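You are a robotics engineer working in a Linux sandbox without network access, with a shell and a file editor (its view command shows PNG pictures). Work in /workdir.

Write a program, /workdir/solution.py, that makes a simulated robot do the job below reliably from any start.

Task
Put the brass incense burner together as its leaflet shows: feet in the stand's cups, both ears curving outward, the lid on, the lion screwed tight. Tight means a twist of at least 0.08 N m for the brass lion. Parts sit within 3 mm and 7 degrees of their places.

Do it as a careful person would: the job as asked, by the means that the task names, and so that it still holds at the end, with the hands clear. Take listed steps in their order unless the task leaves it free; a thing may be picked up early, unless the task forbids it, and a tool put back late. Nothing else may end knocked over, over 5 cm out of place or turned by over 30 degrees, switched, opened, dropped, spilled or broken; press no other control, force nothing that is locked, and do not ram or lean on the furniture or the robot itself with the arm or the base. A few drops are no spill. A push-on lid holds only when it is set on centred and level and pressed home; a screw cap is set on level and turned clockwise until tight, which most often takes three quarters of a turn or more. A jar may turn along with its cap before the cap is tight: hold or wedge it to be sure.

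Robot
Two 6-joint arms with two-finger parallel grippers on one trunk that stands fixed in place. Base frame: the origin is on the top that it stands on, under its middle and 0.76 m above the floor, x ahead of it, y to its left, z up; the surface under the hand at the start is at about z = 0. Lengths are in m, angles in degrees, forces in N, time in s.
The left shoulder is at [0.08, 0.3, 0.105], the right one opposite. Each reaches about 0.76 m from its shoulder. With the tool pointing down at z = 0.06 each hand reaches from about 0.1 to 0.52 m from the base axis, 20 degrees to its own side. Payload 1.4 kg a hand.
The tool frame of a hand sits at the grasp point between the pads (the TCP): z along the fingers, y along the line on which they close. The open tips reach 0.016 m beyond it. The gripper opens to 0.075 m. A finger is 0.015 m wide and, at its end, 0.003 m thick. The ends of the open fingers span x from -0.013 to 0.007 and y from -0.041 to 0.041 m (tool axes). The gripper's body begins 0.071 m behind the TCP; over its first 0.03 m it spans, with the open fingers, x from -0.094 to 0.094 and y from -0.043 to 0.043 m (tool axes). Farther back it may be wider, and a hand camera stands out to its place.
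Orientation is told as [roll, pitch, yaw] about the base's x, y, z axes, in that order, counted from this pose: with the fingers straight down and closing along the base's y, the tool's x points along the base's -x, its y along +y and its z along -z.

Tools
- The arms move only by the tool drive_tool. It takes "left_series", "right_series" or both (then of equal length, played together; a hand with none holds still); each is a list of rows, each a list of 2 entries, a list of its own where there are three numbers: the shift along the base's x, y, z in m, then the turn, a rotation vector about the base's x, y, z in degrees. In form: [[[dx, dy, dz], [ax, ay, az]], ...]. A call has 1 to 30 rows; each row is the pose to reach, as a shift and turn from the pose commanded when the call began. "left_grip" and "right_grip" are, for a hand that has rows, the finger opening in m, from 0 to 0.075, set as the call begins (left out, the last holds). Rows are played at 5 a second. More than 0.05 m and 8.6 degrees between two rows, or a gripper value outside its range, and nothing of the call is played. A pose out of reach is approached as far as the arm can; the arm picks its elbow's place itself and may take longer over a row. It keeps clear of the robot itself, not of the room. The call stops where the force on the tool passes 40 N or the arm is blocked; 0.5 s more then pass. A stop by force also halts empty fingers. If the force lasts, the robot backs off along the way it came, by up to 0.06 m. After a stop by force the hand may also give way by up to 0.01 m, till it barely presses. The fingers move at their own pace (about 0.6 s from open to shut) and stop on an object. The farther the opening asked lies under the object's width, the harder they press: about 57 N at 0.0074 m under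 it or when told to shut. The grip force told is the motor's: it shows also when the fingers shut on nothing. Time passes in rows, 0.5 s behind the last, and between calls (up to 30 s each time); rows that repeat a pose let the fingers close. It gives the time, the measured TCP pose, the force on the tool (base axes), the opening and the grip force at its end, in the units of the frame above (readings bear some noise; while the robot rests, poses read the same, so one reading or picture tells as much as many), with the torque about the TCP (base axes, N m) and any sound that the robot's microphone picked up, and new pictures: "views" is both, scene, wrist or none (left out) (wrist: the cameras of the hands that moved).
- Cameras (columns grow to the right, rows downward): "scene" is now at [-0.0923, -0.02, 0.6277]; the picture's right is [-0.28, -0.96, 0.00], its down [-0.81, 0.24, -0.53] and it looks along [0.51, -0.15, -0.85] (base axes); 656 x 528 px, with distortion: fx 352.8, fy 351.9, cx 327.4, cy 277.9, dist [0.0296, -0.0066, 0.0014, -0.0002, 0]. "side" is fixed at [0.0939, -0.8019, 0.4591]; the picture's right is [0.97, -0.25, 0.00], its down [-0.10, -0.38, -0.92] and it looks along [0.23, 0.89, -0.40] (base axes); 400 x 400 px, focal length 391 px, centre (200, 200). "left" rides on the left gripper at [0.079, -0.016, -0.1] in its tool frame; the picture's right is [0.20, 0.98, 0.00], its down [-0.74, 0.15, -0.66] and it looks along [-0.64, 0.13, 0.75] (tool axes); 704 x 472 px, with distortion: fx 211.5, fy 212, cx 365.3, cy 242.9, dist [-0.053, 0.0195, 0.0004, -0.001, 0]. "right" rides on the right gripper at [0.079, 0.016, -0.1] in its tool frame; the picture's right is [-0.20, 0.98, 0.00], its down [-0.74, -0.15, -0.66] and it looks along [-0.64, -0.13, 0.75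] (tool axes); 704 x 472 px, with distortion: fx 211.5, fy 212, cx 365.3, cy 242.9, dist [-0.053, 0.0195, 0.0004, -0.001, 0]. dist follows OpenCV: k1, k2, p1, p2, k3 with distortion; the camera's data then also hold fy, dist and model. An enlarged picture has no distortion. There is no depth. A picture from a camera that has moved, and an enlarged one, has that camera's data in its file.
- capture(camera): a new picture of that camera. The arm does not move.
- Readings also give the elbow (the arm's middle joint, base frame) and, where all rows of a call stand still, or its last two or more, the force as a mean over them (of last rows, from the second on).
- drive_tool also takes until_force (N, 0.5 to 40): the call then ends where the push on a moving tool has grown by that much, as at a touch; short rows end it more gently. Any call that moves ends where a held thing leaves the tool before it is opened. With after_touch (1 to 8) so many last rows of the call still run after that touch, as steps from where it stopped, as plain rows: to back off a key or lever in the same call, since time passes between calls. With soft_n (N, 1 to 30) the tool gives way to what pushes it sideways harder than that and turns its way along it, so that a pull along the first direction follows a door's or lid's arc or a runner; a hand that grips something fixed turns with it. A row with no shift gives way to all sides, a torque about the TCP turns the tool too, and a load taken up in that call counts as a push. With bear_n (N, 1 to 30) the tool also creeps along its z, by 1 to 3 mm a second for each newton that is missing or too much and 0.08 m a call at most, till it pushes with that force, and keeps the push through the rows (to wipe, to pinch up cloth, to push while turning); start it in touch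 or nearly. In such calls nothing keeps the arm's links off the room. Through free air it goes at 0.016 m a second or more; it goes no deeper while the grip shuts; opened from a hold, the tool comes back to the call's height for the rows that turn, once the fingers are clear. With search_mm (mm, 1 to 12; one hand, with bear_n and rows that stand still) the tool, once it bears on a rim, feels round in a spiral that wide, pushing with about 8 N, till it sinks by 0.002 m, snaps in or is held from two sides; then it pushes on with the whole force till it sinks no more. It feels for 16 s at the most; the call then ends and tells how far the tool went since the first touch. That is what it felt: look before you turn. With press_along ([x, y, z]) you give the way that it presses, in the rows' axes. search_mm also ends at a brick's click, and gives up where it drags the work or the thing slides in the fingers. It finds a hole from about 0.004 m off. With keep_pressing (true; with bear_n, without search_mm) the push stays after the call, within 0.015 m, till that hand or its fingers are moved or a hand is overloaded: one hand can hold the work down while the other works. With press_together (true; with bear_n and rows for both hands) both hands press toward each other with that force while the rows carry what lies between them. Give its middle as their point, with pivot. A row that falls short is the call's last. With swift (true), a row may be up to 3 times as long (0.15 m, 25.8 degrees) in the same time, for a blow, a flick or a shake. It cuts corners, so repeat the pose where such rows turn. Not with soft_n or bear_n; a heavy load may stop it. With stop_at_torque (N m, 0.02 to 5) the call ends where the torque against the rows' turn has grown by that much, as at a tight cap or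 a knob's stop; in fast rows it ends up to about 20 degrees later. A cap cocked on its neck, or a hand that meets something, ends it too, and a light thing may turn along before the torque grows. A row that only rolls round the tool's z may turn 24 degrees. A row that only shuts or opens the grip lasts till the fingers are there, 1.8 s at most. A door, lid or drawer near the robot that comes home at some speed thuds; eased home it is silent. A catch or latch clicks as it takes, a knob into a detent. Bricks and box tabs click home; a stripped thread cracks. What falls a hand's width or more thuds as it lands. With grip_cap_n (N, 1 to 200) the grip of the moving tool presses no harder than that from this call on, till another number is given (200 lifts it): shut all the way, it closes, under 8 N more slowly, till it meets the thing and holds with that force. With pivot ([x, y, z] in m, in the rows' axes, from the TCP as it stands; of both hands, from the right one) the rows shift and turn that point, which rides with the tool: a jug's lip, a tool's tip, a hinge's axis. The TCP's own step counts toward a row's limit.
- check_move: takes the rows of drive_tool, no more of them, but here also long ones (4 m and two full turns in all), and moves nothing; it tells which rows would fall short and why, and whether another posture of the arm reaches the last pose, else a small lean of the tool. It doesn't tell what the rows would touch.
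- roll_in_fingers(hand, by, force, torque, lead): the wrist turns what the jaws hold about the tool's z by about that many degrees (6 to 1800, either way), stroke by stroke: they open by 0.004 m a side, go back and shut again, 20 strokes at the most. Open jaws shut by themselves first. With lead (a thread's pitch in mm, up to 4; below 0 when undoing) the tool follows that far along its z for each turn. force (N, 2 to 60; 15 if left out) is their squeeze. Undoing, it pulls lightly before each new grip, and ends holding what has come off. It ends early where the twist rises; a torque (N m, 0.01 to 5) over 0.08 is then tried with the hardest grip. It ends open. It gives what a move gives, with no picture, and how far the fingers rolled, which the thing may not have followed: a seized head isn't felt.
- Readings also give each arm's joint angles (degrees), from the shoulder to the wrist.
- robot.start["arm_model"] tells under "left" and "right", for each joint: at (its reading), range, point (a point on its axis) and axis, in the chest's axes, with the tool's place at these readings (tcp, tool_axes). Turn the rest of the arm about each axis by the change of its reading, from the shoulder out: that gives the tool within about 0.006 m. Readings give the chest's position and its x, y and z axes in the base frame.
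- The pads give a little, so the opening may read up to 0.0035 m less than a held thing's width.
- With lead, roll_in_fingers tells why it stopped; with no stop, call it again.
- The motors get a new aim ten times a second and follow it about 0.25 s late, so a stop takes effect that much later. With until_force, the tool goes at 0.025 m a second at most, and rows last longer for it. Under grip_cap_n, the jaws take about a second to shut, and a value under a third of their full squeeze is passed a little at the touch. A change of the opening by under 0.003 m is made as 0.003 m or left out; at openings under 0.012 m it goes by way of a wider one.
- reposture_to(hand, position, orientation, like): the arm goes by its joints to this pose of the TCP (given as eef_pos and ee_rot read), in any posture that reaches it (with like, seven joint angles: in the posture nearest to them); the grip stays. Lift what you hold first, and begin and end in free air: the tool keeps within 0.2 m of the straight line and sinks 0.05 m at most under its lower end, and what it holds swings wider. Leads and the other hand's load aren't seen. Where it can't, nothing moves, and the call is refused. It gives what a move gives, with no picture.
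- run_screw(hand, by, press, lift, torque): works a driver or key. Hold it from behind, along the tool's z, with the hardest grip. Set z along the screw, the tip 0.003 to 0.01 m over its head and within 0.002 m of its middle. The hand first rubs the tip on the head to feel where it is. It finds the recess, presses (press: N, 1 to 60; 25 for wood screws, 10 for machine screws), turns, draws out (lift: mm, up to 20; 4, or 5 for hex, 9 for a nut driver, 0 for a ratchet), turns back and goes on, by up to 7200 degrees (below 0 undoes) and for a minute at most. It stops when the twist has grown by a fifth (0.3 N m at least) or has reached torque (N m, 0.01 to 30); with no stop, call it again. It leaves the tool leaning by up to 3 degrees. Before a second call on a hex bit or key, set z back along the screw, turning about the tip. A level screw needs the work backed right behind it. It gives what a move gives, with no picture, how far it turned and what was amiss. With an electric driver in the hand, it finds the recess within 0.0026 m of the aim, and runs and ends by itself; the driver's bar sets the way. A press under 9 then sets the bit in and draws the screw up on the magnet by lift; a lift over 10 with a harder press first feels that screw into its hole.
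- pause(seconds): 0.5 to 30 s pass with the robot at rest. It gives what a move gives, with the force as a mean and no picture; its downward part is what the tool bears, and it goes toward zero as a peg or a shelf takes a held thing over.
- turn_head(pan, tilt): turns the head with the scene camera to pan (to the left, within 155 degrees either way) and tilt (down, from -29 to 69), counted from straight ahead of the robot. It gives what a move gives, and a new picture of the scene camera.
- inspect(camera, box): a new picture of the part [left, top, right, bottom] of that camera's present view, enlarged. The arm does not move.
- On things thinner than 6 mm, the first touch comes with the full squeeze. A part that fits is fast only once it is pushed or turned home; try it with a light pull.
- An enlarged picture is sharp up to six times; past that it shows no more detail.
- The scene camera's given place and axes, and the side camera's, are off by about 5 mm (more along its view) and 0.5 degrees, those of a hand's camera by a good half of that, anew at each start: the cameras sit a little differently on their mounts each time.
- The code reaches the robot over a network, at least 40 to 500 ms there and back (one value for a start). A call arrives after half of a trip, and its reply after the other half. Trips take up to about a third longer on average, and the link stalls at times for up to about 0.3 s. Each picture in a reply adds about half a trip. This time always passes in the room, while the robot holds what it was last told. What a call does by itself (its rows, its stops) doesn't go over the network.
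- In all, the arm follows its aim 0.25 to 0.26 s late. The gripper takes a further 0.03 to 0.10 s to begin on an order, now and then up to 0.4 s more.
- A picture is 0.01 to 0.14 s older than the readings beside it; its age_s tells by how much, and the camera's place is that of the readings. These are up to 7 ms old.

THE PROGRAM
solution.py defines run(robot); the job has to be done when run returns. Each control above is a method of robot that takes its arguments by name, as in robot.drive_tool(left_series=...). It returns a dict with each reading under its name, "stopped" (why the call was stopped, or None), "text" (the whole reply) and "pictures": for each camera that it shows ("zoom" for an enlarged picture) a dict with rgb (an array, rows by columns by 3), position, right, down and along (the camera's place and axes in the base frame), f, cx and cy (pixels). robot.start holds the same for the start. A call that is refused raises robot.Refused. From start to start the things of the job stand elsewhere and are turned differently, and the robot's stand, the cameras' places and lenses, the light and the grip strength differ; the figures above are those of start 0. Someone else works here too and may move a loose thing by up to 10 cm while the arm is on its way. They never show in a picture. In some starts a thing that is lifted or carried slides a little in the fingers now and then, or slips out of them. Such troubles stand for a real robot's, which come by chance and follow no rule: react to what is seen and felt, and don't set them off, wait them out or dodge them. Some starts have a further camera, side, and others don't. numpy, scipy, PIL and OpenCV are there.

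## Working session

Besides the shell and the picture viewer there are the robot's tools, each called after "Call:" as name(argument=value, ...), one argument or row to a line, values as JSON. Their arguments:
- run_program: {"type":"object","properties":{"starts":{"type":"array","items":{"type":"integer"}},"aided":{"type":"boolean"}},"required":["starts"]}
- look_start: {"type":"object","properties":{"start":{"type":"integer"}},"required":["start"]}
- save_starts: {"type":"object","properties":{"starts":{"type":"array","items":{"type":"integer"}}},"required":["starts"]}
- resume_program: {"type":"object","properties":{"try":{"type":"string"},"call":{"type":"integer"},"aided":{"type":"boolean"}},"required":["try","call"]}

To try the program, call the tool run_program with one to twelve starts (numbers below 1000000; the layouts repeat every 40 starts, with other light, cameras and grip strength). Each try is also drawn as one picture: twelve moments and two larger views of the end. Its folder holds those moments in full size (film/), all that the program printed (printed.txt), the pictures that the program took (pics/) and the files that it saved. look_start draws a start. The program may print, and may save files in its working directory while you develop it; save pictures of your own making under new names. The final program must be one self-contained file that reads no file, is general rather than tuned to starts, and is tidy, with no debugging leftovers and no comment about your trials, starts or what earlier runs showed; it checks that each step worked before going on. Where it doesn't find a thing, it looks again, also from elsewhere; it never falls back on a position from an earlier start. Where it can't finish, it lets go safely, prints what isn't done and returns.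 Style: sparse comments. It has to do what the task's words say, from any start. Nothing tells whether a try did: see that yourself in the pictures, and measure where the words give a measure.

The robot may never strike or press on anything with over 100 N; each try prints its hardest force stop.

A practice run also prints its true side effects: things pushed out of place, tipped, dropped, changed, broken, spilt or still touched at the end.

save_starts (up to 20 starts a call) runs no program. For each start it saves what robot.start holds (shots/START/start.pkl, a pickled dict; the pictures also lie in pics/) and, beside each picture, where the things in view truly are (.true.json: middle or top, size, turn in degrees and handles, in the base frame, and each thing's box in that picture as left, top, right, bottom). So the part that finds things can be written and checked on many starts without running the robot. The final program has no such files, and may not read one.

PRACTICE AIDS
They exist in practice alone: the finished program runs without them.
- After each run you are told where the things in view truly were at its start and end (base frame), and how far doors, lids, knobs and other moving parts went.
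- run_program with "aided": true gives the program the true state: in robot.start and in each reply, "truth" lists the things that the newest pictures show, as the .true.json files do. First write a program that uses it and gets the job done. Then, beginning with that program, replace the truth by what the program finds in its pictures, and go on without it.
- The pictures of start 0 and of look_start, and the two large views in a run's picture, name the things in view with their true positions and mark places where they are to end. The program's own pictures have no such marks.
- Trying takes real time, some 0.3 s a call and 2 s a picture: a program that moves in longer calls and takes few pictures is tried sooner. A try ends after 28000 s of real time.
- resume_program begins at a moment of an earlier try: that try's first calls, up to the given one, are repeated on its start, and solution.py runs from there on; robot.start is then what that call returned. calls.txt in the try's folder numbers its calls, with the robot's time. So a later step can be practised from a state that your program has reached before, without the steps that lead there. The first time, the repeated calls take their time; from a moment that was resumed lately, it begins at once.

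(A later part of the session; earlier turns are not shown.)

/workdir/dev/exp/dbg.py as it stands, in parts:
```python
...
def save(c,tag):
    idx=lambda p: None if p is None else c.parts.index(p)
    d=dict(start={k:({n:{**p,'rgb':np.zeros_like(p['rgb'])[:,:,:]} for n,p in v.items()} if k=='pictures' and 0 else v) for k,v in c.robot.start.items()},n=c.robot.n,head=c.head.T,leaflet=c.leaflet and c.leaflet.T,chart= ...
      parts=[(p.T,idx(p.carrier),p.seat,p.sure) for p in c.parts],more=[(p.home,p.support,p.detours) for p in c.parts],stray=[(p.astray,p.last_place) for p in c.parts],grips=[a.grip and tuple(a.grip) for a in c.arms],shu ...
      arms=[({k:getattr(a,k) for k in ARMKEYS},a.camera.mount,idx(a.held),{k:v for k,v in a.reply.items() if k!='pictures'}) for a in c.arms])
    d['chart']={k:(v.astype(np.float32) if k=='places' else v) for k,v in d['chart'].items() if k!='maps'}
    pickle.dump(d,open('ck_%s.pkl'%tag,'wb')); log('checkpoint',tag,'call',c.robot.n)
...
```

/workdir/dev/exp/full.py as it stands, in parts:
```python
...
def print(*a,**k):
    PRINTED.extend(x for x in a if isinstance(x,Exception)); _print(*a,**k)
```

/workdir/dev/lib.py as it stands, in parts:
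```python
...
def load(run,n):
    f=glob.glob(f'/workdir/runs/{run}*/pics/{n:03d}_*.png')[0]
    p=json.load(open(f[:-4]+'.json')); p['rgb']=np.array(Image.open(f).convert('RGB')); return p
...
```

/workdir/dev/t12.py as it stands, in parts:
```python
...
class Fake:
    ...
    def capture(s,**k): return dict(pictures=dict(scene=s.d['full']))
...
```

View /workdir/runs/053_start209/film.png

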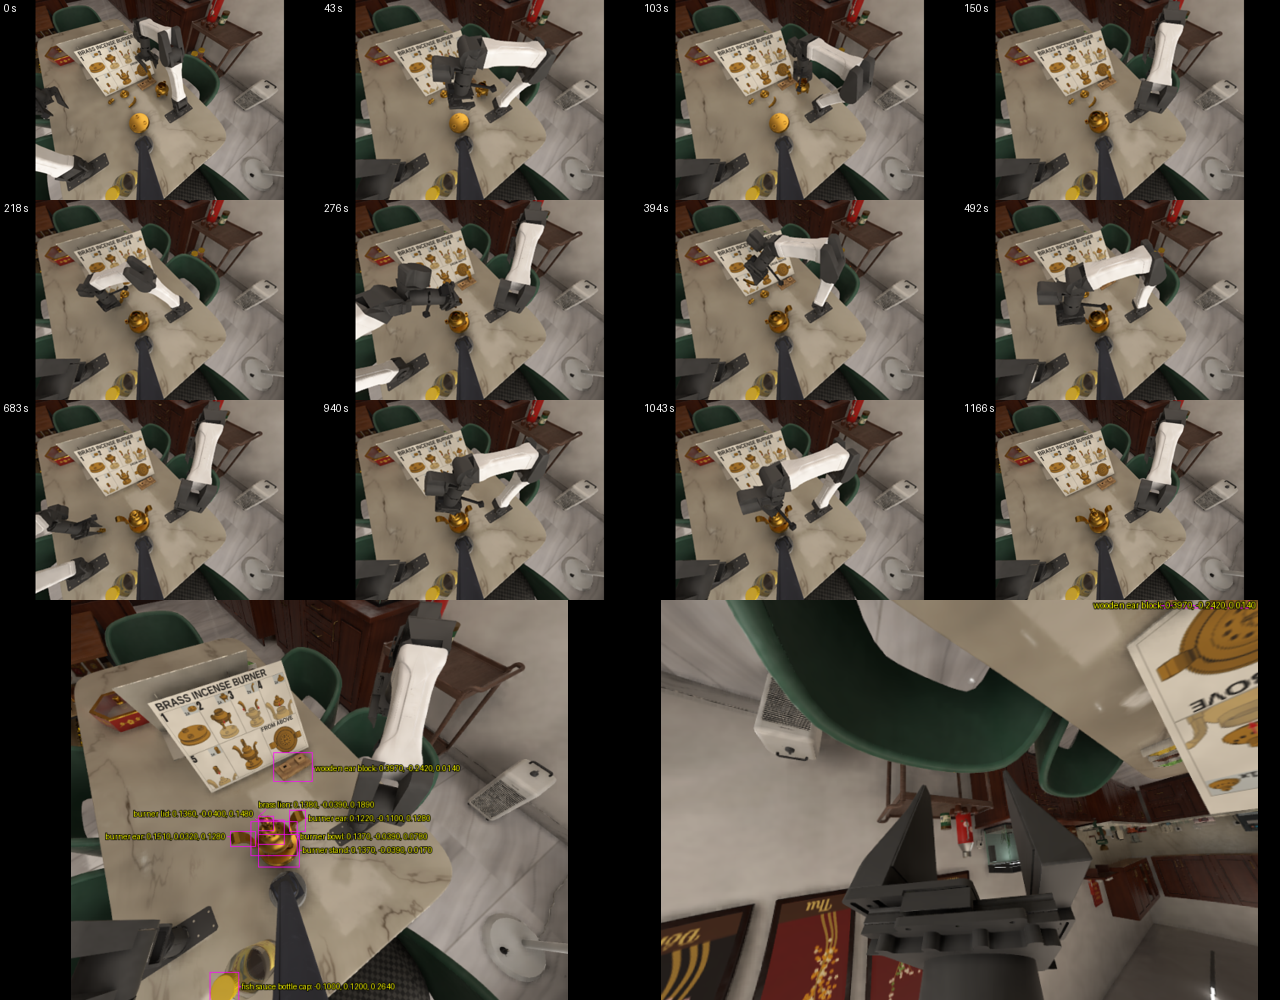

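```bash
cd /workdir; cat > dev/chk.py <<'E'
import numpy as np,sys
# stand xy,turn | bowl xy,turn | lid xy | ear xy,turn | ear xy,turn | lion xy  (mm, deg; as reported by run_program)
R={200:(237,-33,-98,237,-33,20,237,-34,305,-8,20,169,-58,-160,236,-35),
201:(336,43,-47,337,43,72,337,44,314,-26,-108,358,112,72,335,44),
202:(310,-110,-90,310,-110,29,310,-109,247,-145,-151,374,-75,29,309,-108),
203:(345,-6,-36,346,-6,83,345,-5,337,-77,-97,354,66,83,343,-4),
204:(332,-35,-45,332,-35,74,331,-35,313,-105,-106,351,35,74,330,-34),
205:(318,63,-39,318,63,-160,317,63,249,39,-160,386,88,20,316,62),
206:(323,40,-47,324,41,72,324,41,302,-28,-108,346,110,72,322,41),
207:(347,-5,-41,347,-6,79,346,-6,362,65,79,333,-77,-101,345,-6),
208:(164,-101,164,164,-101,44,163,-101,216,-51,44,112,-152,-136,165,-102),
209:(137,-39,79,137,-39,78,136,-40,122,-110,-102,151,32,78,138,-39),
210:(332,35,-45,333,35,74,332,36,312,-34,-106,352,105,74,330,37),
211:(360,-110,-90,361,-111,30,360,-111,424,-75,30,298,-146,-150,358,-112)}
w=lambda a,p:(a+p/2)%p-p/2
for s,r in R.items():
    r=np.array(r,float); st,b,l,li=r[0:2],r[3:5],r[6:8],r[14:16]
    ears=[(np.linalg.norm(e[:2]-b),w(np.degrees(np.arctan2(*(e[:2]-b)[::-1]))-e[2],360)) for e in (r[8:11],r[11:14])]
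    print(s,'bowl %.1f mm %+.0f deg'%(np.linalg.norm(b-st),w(r[5]-r[2],120)),'lid %.1f'%np.linalg.norm(l-b),'ears',' '.join('r%.1f %+.1f deg'%e for e in ears),'lion box %.1f'%np.linalg.norm(li-l))
E
python3 dev/chk.py; ls runs/053_start200/film; ls runs/053_start200/pics | tail -5; tail -5 runs/053_start200/calls.txt | cut -c1-300
```

```text
200 bowl 0.0 mm -2 deg lid 1.0 ears r72.4 +0.2 deg r72.4 +0.2 deg lion box 1.4
201 bowl 1.0 mm -1 deg lid 1.0 ears r72.7 -0.4 deg r72.1 +1.1 deg lion box 2.0
202 bowl 0.0 mm -1 deg lid 1.0 ears r72.1 +0.1 deg r72.9 -0.3 deg lion box 1.4
203 bowl 1.0 mm -1 deg lid 1.4 ears r71.6 -0.2 deg r72.4 +0.7 deg lion box 2.2
204 bowl 0.0 mm -1 deg lid 1.0 ears r72.5 +0.8 deg r72.5 +0.8 deg lion box 1.4
205 bowl 0.0 mm -1 deg lid 1.0 ears r73.1 -0.8 deg r72.4 +0.2 deg lion box 1.4
206 bowl 1.4 mm -1 deg lid 0.0 ears r72.4 +0.3 deg r72.4 +0.3 deg lion box 2.0
207 bowl 1.0 mm +0 deg lid 1.0 ears r72.6 -0.9 deg r72.4 -0.2 deg lion box 1.0
208 bowl 0.0 mm +0 deg lid 1.0 ears r72.1 -0.1 deg r72.8 +0.4 deg lion box 2.2
209 bowl 0.0 mm -1 deg lid 1.4 ears r72.6 +0.1 deg r72.4 +0.8 deg lion box 2.2
210 bowl 1.0 mm -1 deg lid 1.4 ears r72.1 -0.9 deg r72.5 +0.8 deg lion box 2.2
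211 bowl 1.4 mm +0 deg lid 1.0 ears r72.6 -0.3 deg r72.1 -0.9 deg lion box 2.2
00_0s.png
01_29s.png
02_89s.png
03_150s.png
04_201s.png
05_256s.png
06_324s.png
07_407s.png
08_517s.png
09_722s.png
10_898s.png
11_1101s.png
638_zoom.png
639_zoom.json
639_zoom.png
640_zoom.json
640_zoom.png
590 1100.9 s drive_tool
591 1101.0 s inspect
592 1101.1 s inspect
593 1101.2 s inspect
594 1101.4 s inspect
```

```bash
cd /workdir; python3 - <<'E'
from PIL import Image,ImageDraw
import glob,json,os
import numpy as np
S={200:(237,-33),201:(336,43),202:(310,-110),203:(345,-6),204:(332,-35),205:(318,63),206:(323,40),207:(347,-5),208:(164,-101),209:(137,-39),210:(332,35),211:(360,-110)}
M=Image.new('RGB',(4*320,3*320))
for i,(s,xy) in enumerate(S.items()):
    best=None
    for f in sorted(glob.glob(f'runs/053_start{s}/pics/*_zoom.json'))[-6:]:
        c=json.load(open(f)); im=Image.open(f[:-5]+'.png')
        d=np.array([xy[0]/1000,xy[1]/1000,0.11])-c['position']; z=d@c['along']
        u=c['cx']+c['f']*(d@c['right'])/z; v=c['cy']+c['f']*(d@c['down'])/z; r=c['f']*0.115/z
        if z>0 and 0<u<im.width and 0<v<im.height:
            cover=(min(u+r,im.width)-max(u-r,0))*(min(v+r,im.height)-max(v-r,0))/(4*r*r)
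            if best is None or cover>=best[0]: best=(cover,im.crop((int(u-r),int(v-r),int(u+r),int(v+r))).resize((320,320)))
    if best:
        ImageDraw.Draw(best[1]).text((4,4),str(s),fill='red'); M.paste(best[1],(i%4*320,i//4*320))
M.save('/tmp/ends053.png')
E
```

```text
(no output)
```

View /tmp/ends053.png

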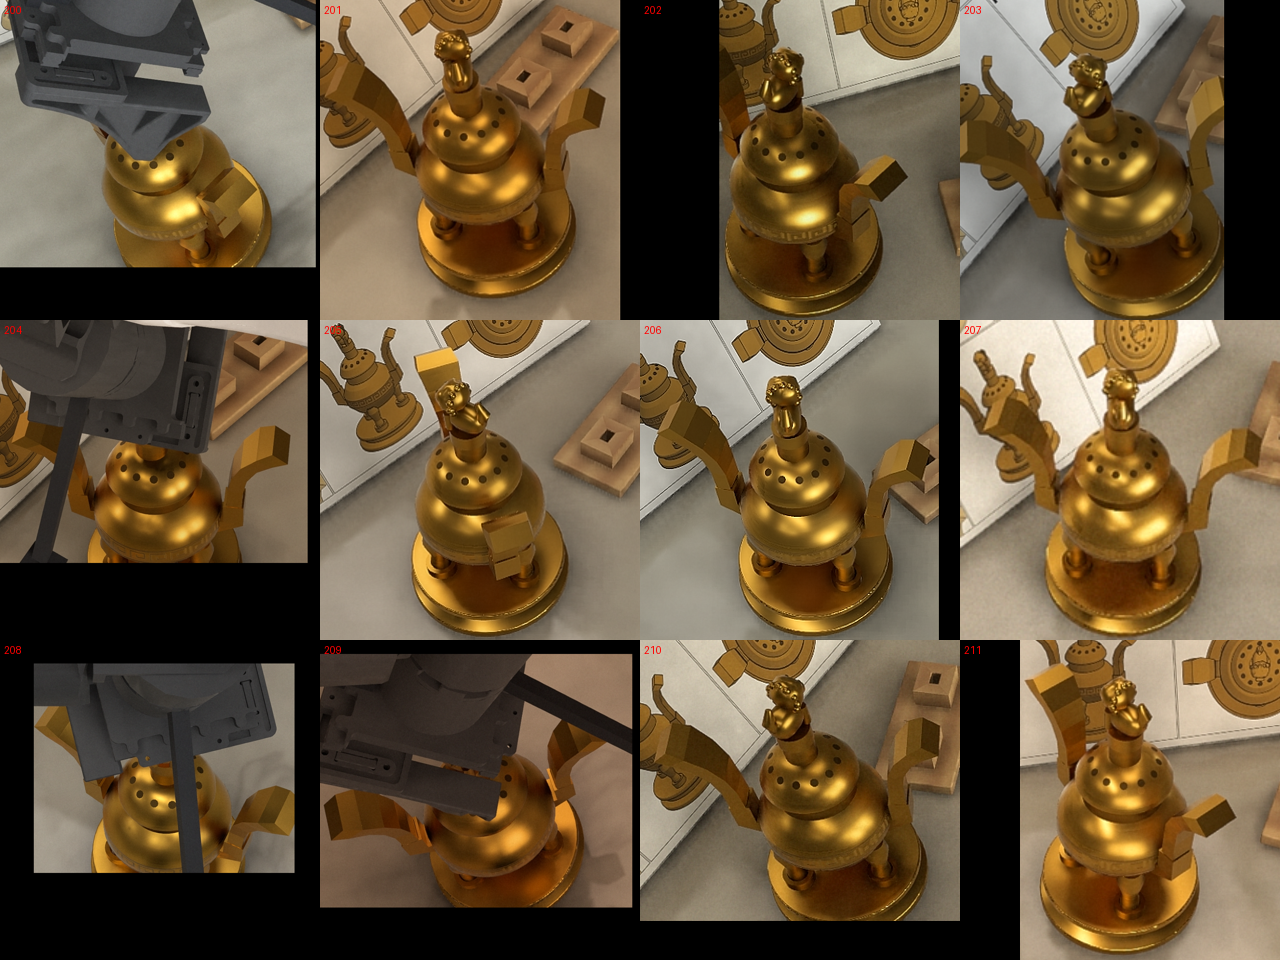

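Call:
run_program(
  starts=[214,219,228,230,231,232,233,235,236,238,239,354],
)

```text
start 214: the program ran to its end; ended at 938 s after 508 calls; force stops 0; side effects: none; picture: runs/054_start214/film.png
truly, at the start (base frame, m): burner stand middle [0.208, 0.006, 0.017], turned -135.0 degrees; burner bowl middle [0.341, -0.192, 0.052], turned -29.0 degrees; burner lid middle [0.3, 0.145, 0.025], turned -153.0 degrees; burner ear middle [0.493, -0.003, 0.053], turned 15.0 degrees; burner ear middle [0.512, -0.071, 0.053], turned 15.0 degrees; brass lion middle [0.275, -0.078, 0.023], turned -35.0 degrees; burner leaflet middle [0.522, 0.183, 0.133], turned -45.0 degrees; wooden ear block middle [0.488, -0.041, 0.014], turned -75.0 degrees; sweets box leaflet middle [0.637, 0.397, 0.133], turned 135.0 degrees; dining chair middle [0.526, -0.242, -0.342], turned -132.0 degrees
truly, at the end (base frame, m): burner stand middle [0.208, 0.006, 0.017], turned -135.0 degrees; burner bowl middle [0.208, 0.007, 0.078], turned 105.0 degrees; burner lid middle [0.208, 0.007, 0.148], turned 67.0 degrees; burner ear middle [0.226, -0.063, 0.128], turned -75.0 degrees; burner ear middle [0.19, 0.077, 0.128], turned 105.0 degrees; brass lion middle [0.21, 0.007, 0.189], turned -110.0 degrees
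The burner is assembled.

start 219: the program ran to its end; ended at 1128 s after 562 calls; force stops 0; side effects: none; picture: runs/054_start219/film.png
truly, at the start (base frame, m): burner stand middle [0.332, 0.035, 0.017], turned -45.0 degrees; burner bowl middle [0.414, -0.16, 0.052], turned -33.0 degrees; burner lid middle [0.292, 0.176, 0.025], turned -29.0 degrees; burner ear middle [0.224, 0.137, 0.012], turned -80.0 degrees; burner ear middle [0.544, -0.076, 0.053], turned 26.0 degrees; brass lion middle [0.184, -0.036, 0.01], turned -67.0 degrees; burner leaflet middle [0.522, 0.183, 0.133], turned -45.0 degrees; wooden ear block middle [0.516, -0.051, 0.014], turned -64.0 degrees; sweets box leaflet middle [0.637, 0.397, 0.133], turned 135.0 degrees; dining chair middle [0.526, -0.242, -0.342], turned -132.0 degrees
truly, at the end (base frame, m): burner stand middle [0.332, 0.035, 0.017], turned -45.0 degrees; burner bowl middle [0.333, 0.035, 0.078], turned 74.0 degrees; burner lid middle [0.332, 0.036, 0.148], turned -150.0 degrees; burner ear middle [0.312, -0.034, 0.128], turned -106.0 degrees; burner ear middle [0.353, 0.105, 0.128], turned 74.0 degrees; brass lion middle [0.33, 0.037, 0.189], turned 49.0 degrees
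Trying again: the bowl is not where it was expected
The burner is assembled.

start 228: the program ran to its end; ended at 1505 s after 810 calls; force stops 0; side effects: none; picture: runs/054_start228/film.png
truly, at the start (base frame, m): burner stand middle [0.297, 0.071, 0.017], turned -45.0 degrees; burner bowl middle [0.27, -0.117, 0.052], turned -66.0 degrees; burner lid middle [0.233, 0.216, 0.025], turned -18.0 degrees; burner ear middle [0.343, 0.178, 0.012], turned -20.0 degrees; burner ear middle [0.212, 0.019, 0.012], turned -140.0 degrees; brass lion middle [0.163, 0.128, 0.01], turned 94.0 degrees; burner leaflet middle [0.487, 0.218, 0.133], turned -45.0 degrees; wooden ear block middle [0.463, 0.004, 0.014], turned -45.0 degrees; sweets box leaflet middle [0.602, 0.432, 0.133], turned 135.0 degrees; dining chair middle [0.491, -0.207, -0.342], turned -132.0 degrees
truly, at the end (base frame, m): burner stand middle [0.297, 0.071, 0.017], turned -45.0 degrees; burner bowl middle [0.297, 0.071, 0.078], turned -166.0 degrees; burner lid middle [0.296, 0.07, 0.148], turned -167.0 degrees; burner ear middle [0.367, 0.088, 0.128], turned 14.0 degrees; burner ear middle [0.227, 0.053, 0.128], turned -166.0 degrees; brass lion middle [0.297, 0.072, 0.189], turned -29.0 degrees; burner leaflet middle [0.487, 0.218, 0.133], turned -45.0 degrees
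Trying again: the bowl is not where it was expected
Trying again: the bowl is not where it was expected
Trying again: the bowl is not where it was expected
The burner is assembled.

start 230: the program ran to its end; ended at 2140 s after 928 calls; force stops 0; side effects: none; picture: runs/054_start230/film.png
truly, at the start (base frame, m): burner stand middle [0.186, 0.005, 0.017], turned 75.0 degrees; burner bowl middle [0.412, -0.139, 0.052], turned -78.0 degrees; burner lid middle [0.253, 0.158, 0.025], turned -108.0 degrees; burner ear middle [0.469, 0.02, 0.053], turned 52.0 degrees; burner ear middle [0.524, -0.022, 0.053], turned 52.0 degrees; brass lion middle [0.377, 0.077, 0.01], turned 102.0 degrees; burner leaflet middle [0.523, 0.183, 0.133], turned -45.0 degrees; wooden ear block middle [0.487, -0.013, 0.014], turned -38.0 degrees; sweets box leaflet middle [0.637, 0.397, 0.133], turned 135.0 degrees; dining chair middle [0.526, -0.242, -0.342], turned -132.0 degrees
truly, at the end (base frame, m): burner stand middle [0.186, 0.005, 0.017], turned 75.0 degrees; burner bowl middle [0.187, 0.005, 0.078], turned 74.0 degrees; burner lid middle [0.187, 0.006, 0.148], turned -162.0 degrees; burner ear middle [0.166, -0.065, 0.128], turned -106.0 degrees; burner ear middle [0.206, 0.075, 0.128], turned 74.0 degrees; brass lion middle [0.188, 0.004, 0.189], turned -132.0 degrees
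The burner is assembled.

start 231: the program ran to its end; ended at 1518 s after 726 calls; force stops 0; side effects: none; picture: runs/054_start231/film.png
truly, at the start (base frame, m): burner stand middle [0.293, 0.016, 0.017], turned -48.0 degrees; burner bowl middle [0.281, -0.187, 0.052], turned -65.0 degrees; burner lid middle [0.306, 0.186, 0.025], turned -48.0 degrees; burner ear middle [0.17, 0.006, 0.012], turned -160.0 degrees; burner ear middle [0.505, -0.064, 0.053], turned 14.0 degrees; brass lion middle [0.203, 0.142, 0.01], turned 117.0 degrees; burner leaflet middle [0.522, 0.183, 0.133], turned -45.0 degrees; wooden ear block middle [0.482, -0.034, 0.014], turned -76.0 degrees; sweets box leaflet middle [0.637, 0.397, 0.133], turned 135.0 degrees; dining chair middle [0.526, -0.242, -0.342], turned -132.0 degrees
truly, at the end (base frame, m): burner stand middle [0.293, 0.016, 0.017], turned -48.0 degrees; burner bowl middle [0.292, 0.015, 0.078], turned -48.0 degrees; burner lid middle [0.292, 0.016, 0.148], turned -143.0 degrees; burner ear middle [0.243, 0.069, 0.128], turned 132.0 degrees; burner ear middle [0.341, -0.038, 0.128], turned -48.0 degrees; brass lion middle [0.29, 0.015, 0.189], turned 110.0 degrees
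Trying again: the bowl is not where it was expected
Trying again: stopped in row 7 (right hand): the held thing left the tool; the commanded pose is now the measured one
Trying again: stopped in row 14 (left hand): the held thing left the tool; the commanded pose is now the measured one
The burner is assembled.

start 232: the program ran to its end; ended at 1101 s after 533 calls; force stops 0; side effects: none; picture: runs/054_start232/film.png
truly, at the start (base frame, m): burner stand middle [0.256, 0.073, 0.017], turned -39.0 degrees; burner bowl middle [0.339, -0.106, 0.052], turned -48.0 degrees; burner lid middle [0.315, 0.18, 0.025], turned -45.0 degrees; burner ear middle [0.355, 0.121, 0.012], turned -31.0 degrees; burner ear middle [0.545, -0.064, 0.053], turned 76.0 degrees; brass lion middle [0.185, -0.033, 0.01], turned -119.0 degrees; burner leaflet middle [0.526, 0.187, 0.133], turned -46.0 degrees; wooden ear block middle [0.507, -0.07, 0.014], turned -14.0 degrees; sweets box leaflet middle [0.637, 0.397, 0.133], turned 135.0 degrees; dining chair middle [0.526, -0.242, -0.342], turned -132.0 degrees
truly, at the end (base frame, m): burner stand middle [0.256, 0.073, 0.017], turned -39.0 degrees; burner bowl middle [0.256, 0.073, 0.078], turned 80.0 degrees; burner lid middle [0.256, 0.073, 0.148], turned -165.0 degrees; burner ear middle [0.243, 0.001, 0.128], turned -100.0 degrees; burner ear middle [0.268, 0.144, 0.128], turned 80.0 degrees; brass lion middle [0.256, 0.071, 0.189], turned -177.0 degrees
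The burner is assembled.

start 233: the program ran to its end; ended at 1562 s after 766 calls; force stops 0; side effects: none; picture: runs/054_start233/film.png
truly, at the start (base frame, m): burner stand middle [0.181, 0.023, 0.017], turned 87.0 degrees; burner bowl middle [0.432, -0.139, 0.052], turned -40.0 degrees; burner lid middle [0.327, 0.103, 0.025], turned 32.0 degrees; burner ear middle [0.451, 0.046, 0.053], turned 33.0 degrees; burner ear middle [0.489, -0.013, 0.053], turned 33.0 degrees; brass lion middle [0.32, -0.014, 0.023], turned -65.0 degrees; burner leaflet middle [0.522, 0.183, 0.133], turned -45.0 degrees; wooden ear block middle [0.458, 0.008, 0.014], turned -57.0 degrees; sweets box leaflet middle [0.637, 0.397, 0.133], turned 135.0 degrees; dining chair middle [0.526, -0.242, -0.342], turned -132.0 degrees
truly, at the end (base frame, m): burner stand middle [0.181, 0.023, 0.017], turned 87.0 degrees; burner bowl middle [0.182, 0.023, 0.078], turned 86.0 degrees; burner lid middle [0.182, 0.022, 0.148], turned -144.0 degrees; burner ear middle [0.177, -0.05, 0.128], turned -94.0 degrees; burner ear middle [0.187, 0.095, 0.128], turned 86.0 degrees; brass lion middle [0.181, 0.02, 0.189], turned 139.0 degrees
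The burner is assembled.

start 235: the program ran to its end; ended at 1936 s after 995 calls; force stops 0; side effects: none; picture: runs/054_start235/film.png
truly, at the start (base frame, m): burner stand middle [0.191, 0.0, 0.017], turned 7.0 degrees; burner bowl middle [0.391, -0.111, 0.052], turned -82.0 degrees; burner lid middle [0.294, 0.117, 0.025], turned -13.0 degrees; burner ear middle [0.512, 0.004, 0.053], turned 42.0 degrees; burner ear middle [0.558, -0.049, 0.053], turned 42.0 degrees; brass lion middle [0.239, 0.191, 0.01], turned 71.0 degrees; burner leaflet middle [0.522, 0.183, 0.133], turned -45.0 degrees; wooden ear block middle [0.524, -0.032, 0.014], turned -48.0 degrees; sweets box leaflet middle [0.637, 0.397, 0.133], turned 135.0 degrees; dining chair middle [0.526, -0.242, -0.342], turned -132.0 degrees
truly, at the end (base frame, m): burner stand middle [0.191, 0.0, 0.017], turned 7.0 degrees; burner bowl middle [0.191, 0.0, 0.078], turned -114.0 degrees; burner lid middle [0.192, 0.0, 0.148], turned 1.0 degrees; burner ear middle [0.162, -0.066, 0.128], turned -114.0 degrees; burner ear middle [0.22, 0.067, 0.128], turned 66.0 degrees; brass lion middle [0.194, 0.001, 0.189], turned -65.0 degrees
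The burner is assembled.

start 236: the program ran to its end; ended at 1388 s after 647 calls; force stops 0; side effects: none; picture: runs/054_start236/film.png
truly, at the start (base frame, m): burner stand middle [0.332, 0.035, 0.017], turned -45.0 degrees; burner bowl middle [0.374, -0.155, 0.052], turned -66.0 degrees; burner lid middle [0.258, 0.16, 0.025], turned -145.0 degrees; burner ear middle [0.45, -0.029, 0.053], turned 61.0 degrees; burner ear middle [0.511, -0.063, 0.053], turned 61.0 degrees; brass lion middle [0.219, 0.005, 0.01], turned -22.0 degrees; burner leaflet middle [0.523, 0.184, 0.133], turned -45.0 degrees; wooden ear block middle [0.473, -0.059, 0.014], turned -29.0 degrees; sweets box leaflet middle [0.637, 0.397, 0.133], turned 135.0 degrees; dining chair middle [0.526, -0.242, -0.342], turned -132.0 degrees
truly, at the end (base frame, m): burner stand middle [0.332, 0.035, 0.017], turned -45.0 degrees; burner bowl middle [0.333, 0.036, 0.078], turned 75.0 degrees; burner lid middle [0.332, 0.037, 0.148], turned 69.0 degrees; burner ear middle [0.313, -0.034, 0.128], turned -105.0 degrees; burner ear middle [0.352, 0.106, 0.128], turned 75.0 degrees; brass lion middle [0.334, 0.036, 0.189], turned -133.0 degrees
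Trying again: stopped in row 14 (left hand): the held thing left the tool; the commanded pose is now the measured one
The burner is assembled.

start 238: the program ran to its end; ended at 1084 s after 551 calls; force stops 0; side effects: none; picture: runs/054_start238/film.png
truly, at the start (base frame, m): burner stand middle [0.297, 0.0, 0.017], turned -45.0 degrees; burner bowl middle [0.403, -0.174, 0.052], turned -31.0 degrees; burner lid middle [0.25, 0.165, 0.025], turned -38.0 degrees; burner ear middle [0.183, -0.096, 0.012], turned 149.0 degrees; burner ear middle [0.505, -0.063, 0.053], turned 47.0 degrees; brass lion middle [0.167, 0.065, 0.01], turned 1.0 degrees; wooden ear block middle [0.469, -0.05, 0.014], turned -43.0 degrees; burner leaflet middle [0.487, 0.148, 0.133], turned -45.0 degrees; sweets box leaflet middle [0.602, 0.362, 0.133], turned 135.0 degrees; dining chair middle [0.491, -0.277, -0.342], turned -132.0 degrees
truly, at the end (base frame, m): burner stand middle [0.297, 0.0, 0.017], turned -45.0 degrees; burner bowl middle [0.297, -0.001, 0.078], turned 75.0 degrees; burner lid middle [0.296, -0.001, 0.148], turned -170.0 degrees; burner ear middle [0.278, -0.07, 0.128], turned -105.0 degrees; burner ear middle [0.316, 0.069, 0.128], turned 75.0 degrees; brass lion middle [0.294, -0.001, 0.189], turned 103.0 degrees
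The burner is assembled.

start 239: the program ran to its end; ended at 1109 s after 566 calls; force stops 0; side effects: none; picture: runs/054_start239/film.png
truly, at the start (base frame, m): burner stand middle [0.336, 0.058, 0.017], turned -41.0 degrees; burner bowl middle [0.305, -0.173, 0.052], turned -75.0 degrees; burner lid middle [0.187, 0.039, 0.025], turned -44.0 degrees; burner ear middle [0.41, -0.056, 0.053], turned 48.0 degrees; burner ear middle [0.462, -0.103, 0.053], turned 48.0 degrees; brass lion middle [0.206, 0.157, 0.01], turned -22.0 degrees; burner leaflet middle [0.522, 0.183, 0.133], turned -45.0 degrees; wooden ear block middle [0.426, -0.091, 0.014], turned -42.0 degrees; sweets box leaflet middle [0.637, 0.397, 0.133], turned 135.0 degrees; dining chair middle [0.526, -0.242, -0.342], turned -132.0 degrees
truly, at the end (base frame, m): burner stand middle [0.336, 0.058, 0.017], turned -41.0 degrees; burner bowl middle [0.335, 0.059, 0.078], turned -161.0 degrees; burner lid middle [0.336, 0.059, 0.148], turned -158.0 degrees; burner ear middle [0.267, 0.035, 0.128], turned -161.0 degrees; burner ear middle [0.404, 0.082, 0.128], turned 19.0 degrees; brass lion middle [0.336, 0.061, 0.189], turned 6.0 degrees
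The burner is assembled.

start 354: the program ran to its end; ended at 1233 s after 607 calls; force stops 0; side effects: none; picture: runs/054_start354/film.png
truly, at the start (base frame, m): burner stand middle [0.128, -0.074, 0.017], turned -40.0 degrees; burner bowl middle [0.337, -0.199, 0.052], turned -57.0 degrees; burner lid middle [0.235, 0.083, 0.025], turned -140.0 degrees; burner ear middle [0.415, -0.072, 0.053], turned 44.0 degrees; burner ear middle [0.463, -0.123, 0.053], turned 44.0 degrees; brass lion middle [0.313, -0.004, 0.01], turned -12.0 degrees; sweets box leaflet middle [0.567, 0.326, 0.133], turned 135.0 degrees; wooden ear block middle [0.428, -0.108, 0.014], turned -46.0 degrees; burner leaflet middle [0.682, 0.034, 0.134], turned 38.0 degrees; dining chair middle [0.455, -0.313, -0.342], turned -132.0 degrees
truly, at the end (base frame, m): burner stand middle [0.128, -0.074, 0.017], turned -40.0 degrees; burner bowl middle [0.129, -0.074, 0.078], turned 79.0 degrees; burner lid middle [0.128, -0.074, 0.148], turned 47.0 degrees; burner ear middle [0.143, -0.003, 0.128], turned 79.0 degrees; burner ear middle [0.114, -0.145, 0.128], turned -101.0 degrees; brass lion middle [0.13, -0.073, 0.189], turned -71.0 degrees; lotus seed dish middle [0.541, 0.562, 0.023], turned 145.0 degrees; sweets box leaflet middle [0.567, 0.326, 0.133], turned 135.0 degrees
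Trying again: stopped in row 4 (left hand): the arm was blocked; the commanded pose is now the measured one
Trying again: stopped in row 1 (right hand): the held thing left the tool; the commanded pose is now the measured one
Trying again: stopped in row 5 (right hand): the held thing left the tool; the commanded pose is now the measured one
The burner is assembled.
```

```bash
cd /workdir; grep -n -v -E "s (drive_tool|inspect|capture)$" runs/054_start354/calls.txt | cut -c1-200 | head -40; echo; grep -n -v -E "s (drive_tool|inspect|capture)$" runs/054_start228/calls.txt | cut -c1-200 | head -30; cat dev/cp.py; ls runs/054_start354/film
```

```text
1:1 0.9 s reposture_to
2:2 1.8 s reposture_to
124:124 268.0 s reposture_to
489:489 974.8 s reposture_to
544:544 1107.6 s reposture_to

1:1 0.8 s reposture_to
2:2 1.6 s reposture_to
import sys,glob,json,numpy as np
from PIL import Image, ImageDraw
d='/workdir/runs/'+sys.argv[1]; calls=[l.split() for l in open(d+'/calls.txt')]
ins=[int(c[0]) for c in calls if c[-1]=='inspect']; fs=sorted(glob.glob(d+'/pics/*_zoom.png'),key=lambda f:int(f.split('/')[-1].split('_')[0]))
print(len(ins),len(fs)); ims=[]
for n in map(int,sys.argv[2:]):
    f=fs[ins.index(n)]; i=Image.open(f).convert('RGB'); j=json.load(open(f[:-3]+'json')); print(n,f[-14:],j['position'],j['along'])
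    i=i.resize((400,int(i.height*400/i.width))); ImageDraw.Draw(i).text((3,3),str(n),fill=(255,0,0)); ims.append(i)
H=max(i.height for i in ims); M=Image.new('RGB',(1600,H*((len(ims)+3)//4)))
for k,i in enumerate(ims): M.paste(i,(k%4*400,k//4*H))
M.save('/tmp/m.png')
00_0s.png
01_41s.png
02_94s.png
03_139s.png
04_205s.png
05_298s.png
06_387s.png
07_534s.png
08_734s.png
09_966s.png
10_1078s.png
11_1233s.png
```

View /workdir/runs/054_start354/film.png

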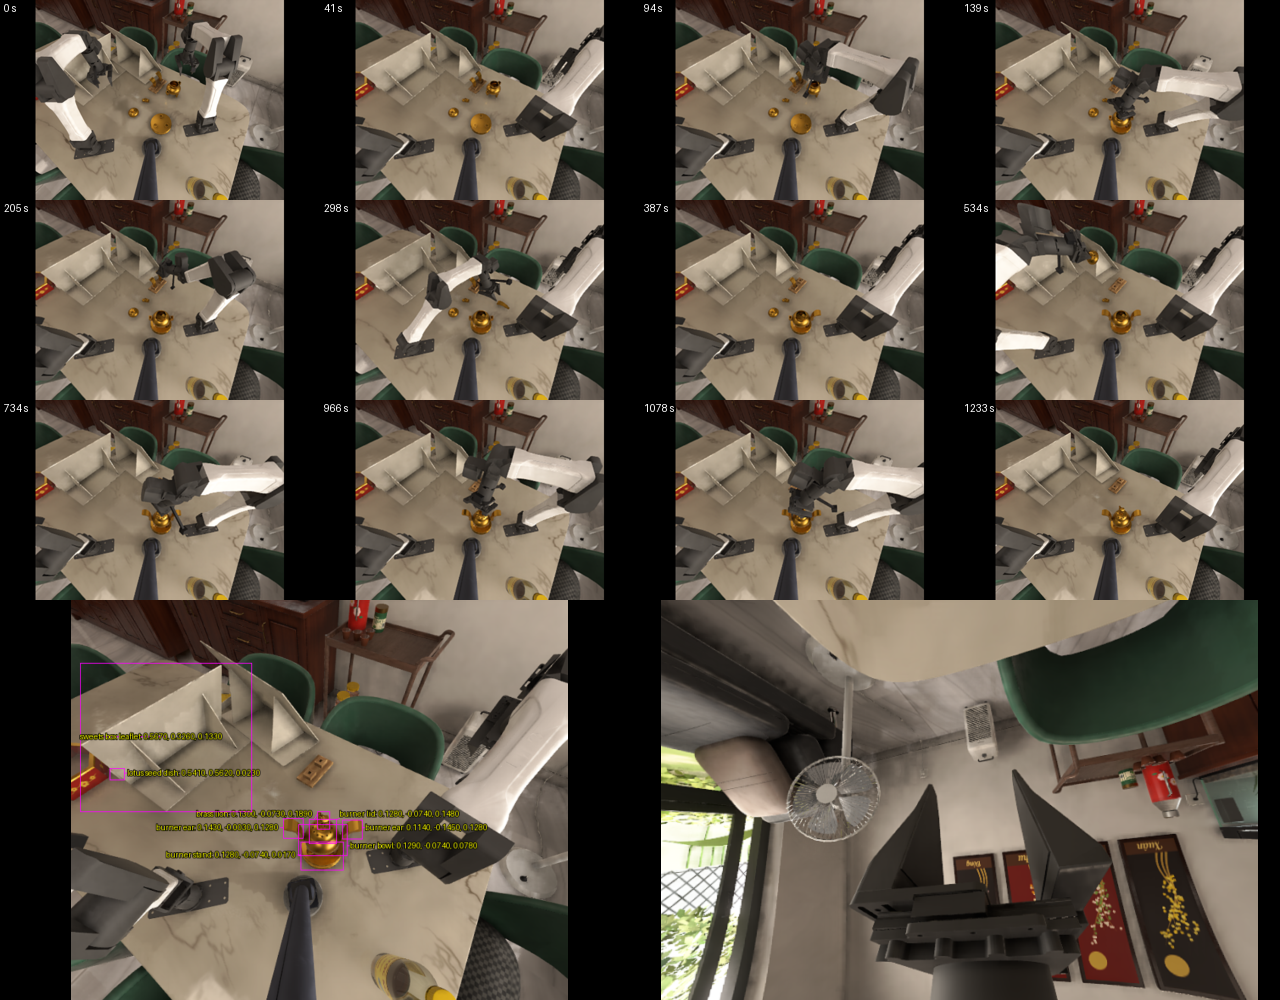

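```bash
cd /workdir; sed -n 108,135p runs/054_start354/calls.txt | tr '\n' ';'; echo; sed -n 484,492p runs/054_start354/calls.txt | tr '\n' ';'; cat > solution.py <<'E'
from PIL import Image
def run(robot):
    print(robot.start["text"])
    for cam in ("scene","left","side"):
        try:
            r = robot.capture(camera=cam)
        except Exception as e:
            print(cam, e)
E
grep -n "def leaflet_in" -A45 dev/src/*.py | cut -d- -f3- | head -80
```

```text
108 235.9 s inspect;109 238.3 s drive_tool;110 240.7 s drive_tool;111 241.8 s drive_tool;112 243.1 s drive_tool;113 247.1 s drive_tool;114 251.9 s drive_tool;115 252.1 s inspect;116 252.4 s inspect;117 252.7 s inspect;118 253.1 s inspect;119 263.4 s drive_tool;120 264.3 s drive_tool;121 264.5 s inspect;122 264.9 s inspect;123 267.1 s drive_tool;124 268.0 s reposture_to;125 269.6 s drive_tool;126 270.7 s drive_tool;127 277.6 s drive_tool;128 278.7 s drive_tool;129 280.2 s drive_tool;130 281.3 s drive_tool;131 281.6 s inspect;132 281.9 s inspect;133 282.2 s inspect;134 282.5 s inspect;135 293.2 s drive_tool;
484 965.6 s drive_tool;485 967.4 s drive_tool;486 969.1 s drive_tool;487 970.9 s drive_tool;488 973.8 s drive_tool;489 974.8 s reposture_to;490 976.3 s drive_tool;491 977.5 s drive_tool;492 979.1 s drive_tool;dev/src/37_search.py:5:def leaflet_in(view):
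    """The leaflet, where a band inside its border is brightest against a band outside; None if it is not seen."""
    along = np.linspace(0.05, 0.95, 10)[:, None]
    board = pose(axes=rot(EX * 63 * DEG))
    best, grid = np.array([0.5, 0, -90 * DEG]), np.array([0.25, 0.4, 75 * DEG])
    blank = cv2.morphologyEx(np.log(view.smooth(1).max(2) + 10), cv2.MORPH_CLOSE, np.ones((15, 15)))
    for band, counts in ((0.016, (36, 56, 31)), (0.006, (13, 13, 13)), (0.003, (9, 9, 9))):
        bright, rings = cv2.GaussianBlur(blank - np.median(blank), (0, 0), band * view.f[0] / 2), []
        for inset in (band, -band):
            corners = np.array([[-1, 0, 0], [1, 0, 0], [1, 1, 0], [-1, 1, 0]]) * [0.21 - inset, 0.297 - 2 * inset, 0]
            ring = np.vstack([a + along * (b - a) for a, b in zip(corners, np.roll(corners, -1, 0))])
            rings.append(apply(board, ring + inset * EY))
        xs, ys, yaws = (c + np.linspace(-g, g, n) for c, g, n in zip(best, grid, counts))
        places = np.array([(x, y, 0) for x in xs for y in ys])[:, None]
        scores = []
        for yaw in yaws:
            inner, outer = (cv2.remap(bright, view.project(places + ring @ rot(EZ * yaw).T).astype(np.float32), None,
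                                      cv2.INTER_LINEAR, borderMode=cv2.BORDER_REPLICATE) for ring in rings)
            scores.append(np.clip(inner - outer, -0.3, 0.25).mean(1) + 0.15 * inner.mean(1))
        k, i = np.unravel_index(np.argmax(scores), np.shape(scores))
        best, grid = np.array([*places[i, 0, :2], yaws[k]]), 3 * grid / (np.array(counts) - 1)
    if np.max(scores) > 0.105:
        return Body(pose([*best[:2], 0], rot(EZ * best[2])), SHAPES["leaflet"])


class Chart:
    """A picture redrawn on the table's plane, with a map for each material: 1 yes, -1 no, 0 hidden."""

    STEP, CORNER, SIZE = 0.002, np.array([-0.06, -0.56]), (450, 560)

    def __init__(self, view):
        self.eye = view.T[:3, 3]
        self.places = np.dstack(np.meshgrid(*map(np.arange, self.SIZE))) * self.STEP + self.CORNER
        pixels = view.project(np.dstack([self.places, np.zeros(self.SIZE[::-1])]))
        colour = cv2.remap(view.smooth(2), pixels.astype(np.float32), None, cv2.INTER_LINEAR)
        self.seen = view.inside(pixels, 12) & (colour.max(2) > 8)
        middle = self.seen & (np.linalg.norm(self.places - [0.22, -0.02], axis=2) < 0.18)
        red, green, blue = np.moveaxis(colour / np.median(colour[middle if middle.any() else self.seen], 0), 2, 0)
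        yellow, ruddy = (green - blue) / (green + blue + 0.08), (red - green) / (red + green + 0.08)
        brass = np.clip(np.minimum(yellow - 0.19, 2 * ruddy + 0.02) / 0.06, -1, 1)
        wood = np.clip(np.minimum(ruddy - 0.065, yellow) / 0.035, -1, 1) * (brass < 0)
        self.maps = {"brass": brass * self.seen, "wood": wood * self.seen}
        self.bare = self.seen & (np.abs(yellow) < 0.1) & (np.abs(ruddy) < 0.06) & (green > 0.55)

    def cells(self, points):
        """Where the rays through these points meet the table, in cells."""
```

Call:
resume_program(
  try="054_start354",
  call=123,
  aided=true,
)

```text
start 354: the program ran to its end; ended at 268 s after 3 calls; force stops 0; side effects: none; picture: runs/055_start354/film.png
truly, at the start (base frame, m): burner stand middle [0.128, -0.074, 0.017], turned -40.0 degrees; burner bowl middle [0.337, -0.199, 0.052], turned -57.0 degrees; burner lid middle [0.235, 0.083, 0.025], turned -140.0 degrees; burner ear middle [0.415, -0.072, 0.053], turned 44.0 degrees; burner ear middle [0.463, -0.123, 0.053], turned 44.0 degrees; brass lion middle [0.313, -0.004, 0.01], turned -12.0 degrees; sweets box leaflet middle [0.567, 0.326, 0.133], turned 135.0 degrees; wooden ear block middle [0.428, -0.108, 0.014], turned -46.0 degrees; burner leaflet middle [0.682, 0.034, 0.134], turned 38.0 degrees; dining chair middle [0.455, -0.313, -0.342], turned -132.0 degrees
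truly, at the end (base frame, m): burner stand middle [0.128, -0.074, 0.017], turned -40.0 degrees; burner bowl middle [0.129, -0.074, 0.078], turned 79.0 degrees; burner lid middle [0.235, 0.083, 0.025], turned -140.0 degrees; burner ear middle [0.414, -0.071, 0.053], turned 44.0 degrees; burner ear middle [0.227, -0.243, 0.005], turned 49.0 degrees; brass lion middle [0.313, -0.004, 0.01], turned -12.0 degrees; wooden ear block middle [0.428, -0.107, 0.014], turned -46.0 degrees; burner leaflet middle [0.682, 0.034, 0.134], turned 38.0 degrees
t: 267.1
left_eef_pos: [0.3622, -0.1062, 0.1364]
left_ee_rot: [-12.2, 19.8, 46.4]
left_ft_force: [4.4, -3.5, 2.5]
left_torque: [0.02, 0.05, 0.04]
left_finger_gap: 0.05
left_grasp_force: 0.1
left_joint angles: [42.3, 43.2, 0.0, 49.3, 75.0, 70.4, 93.0]
left_elbow: [0.209, 0.1651, 0.2969]
right_eef_pos: [0.1889, -0.4547, 0.2537]
right_ee_rot: [-0.3, -35.4, -50.2]
right_ft_force: [-0.3, 0.6, -0.1]
right_torque: [0.03, 0.01, 0.0]
right_finger_gap: 0.05
right_grasp_force: 0.1
right_joint angles: [-49.8, -29.9, 0.0, 99.6, 74.8, 90.6, 0.3]
right_elbow: [-0.0121, -0.215, 0.3339]
left joints allow a turn about the tool's z of: [30.0, -20.0]
the left forearm leant on something, up to 16 N
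chest position: [0.0001, 0.0, 0.1051]
chest axes: [[1.0, 0.0, 0.0], [0.0, 1.0, 0.0], [0.0, 0.0, 1.0]]
head pan, tilt: [-10.6, 60.7]
stops so far: 1
stopped in row 4 (left hand): the arm was blocked; the commanded pose is now the measured one
```

```bash
cd /workdir; cp dev/final_b.py solution.py; ls runs | tail -2; ls runs/055_start354/pics | tail
```

```text
054_start354
055_start354
150_scene.json
150_scene.png
151_left.json
151_left.png
152_side.json
152_side.png
```

```bash
cd /workdir/runs/055_start354/pics; python3 -c "
from PIL import Image
a=Image.open('150_scene.png').convert('RGB');b=Image.open('152_side.png').convert('RGB');c=Image.open('151_left.png').convert('RGB')
a=a.resize((a.width*3//2,a.height*3//2));b=b.resize((600,600))
M=Image.new('RGB',(a.width+720,1100));M.paste(a,(0,0));M.paste(b,(a.width,0));M.paste(c,(a.width,610));M.save('/tmp/b354.png')"; ls; cat 150_scene.true.json 2>/dev/null | head -c 2500
```

```text
150_scene.json
150_scene.png
151_left.json
151_left.png
152_side.json
152_side.png
```

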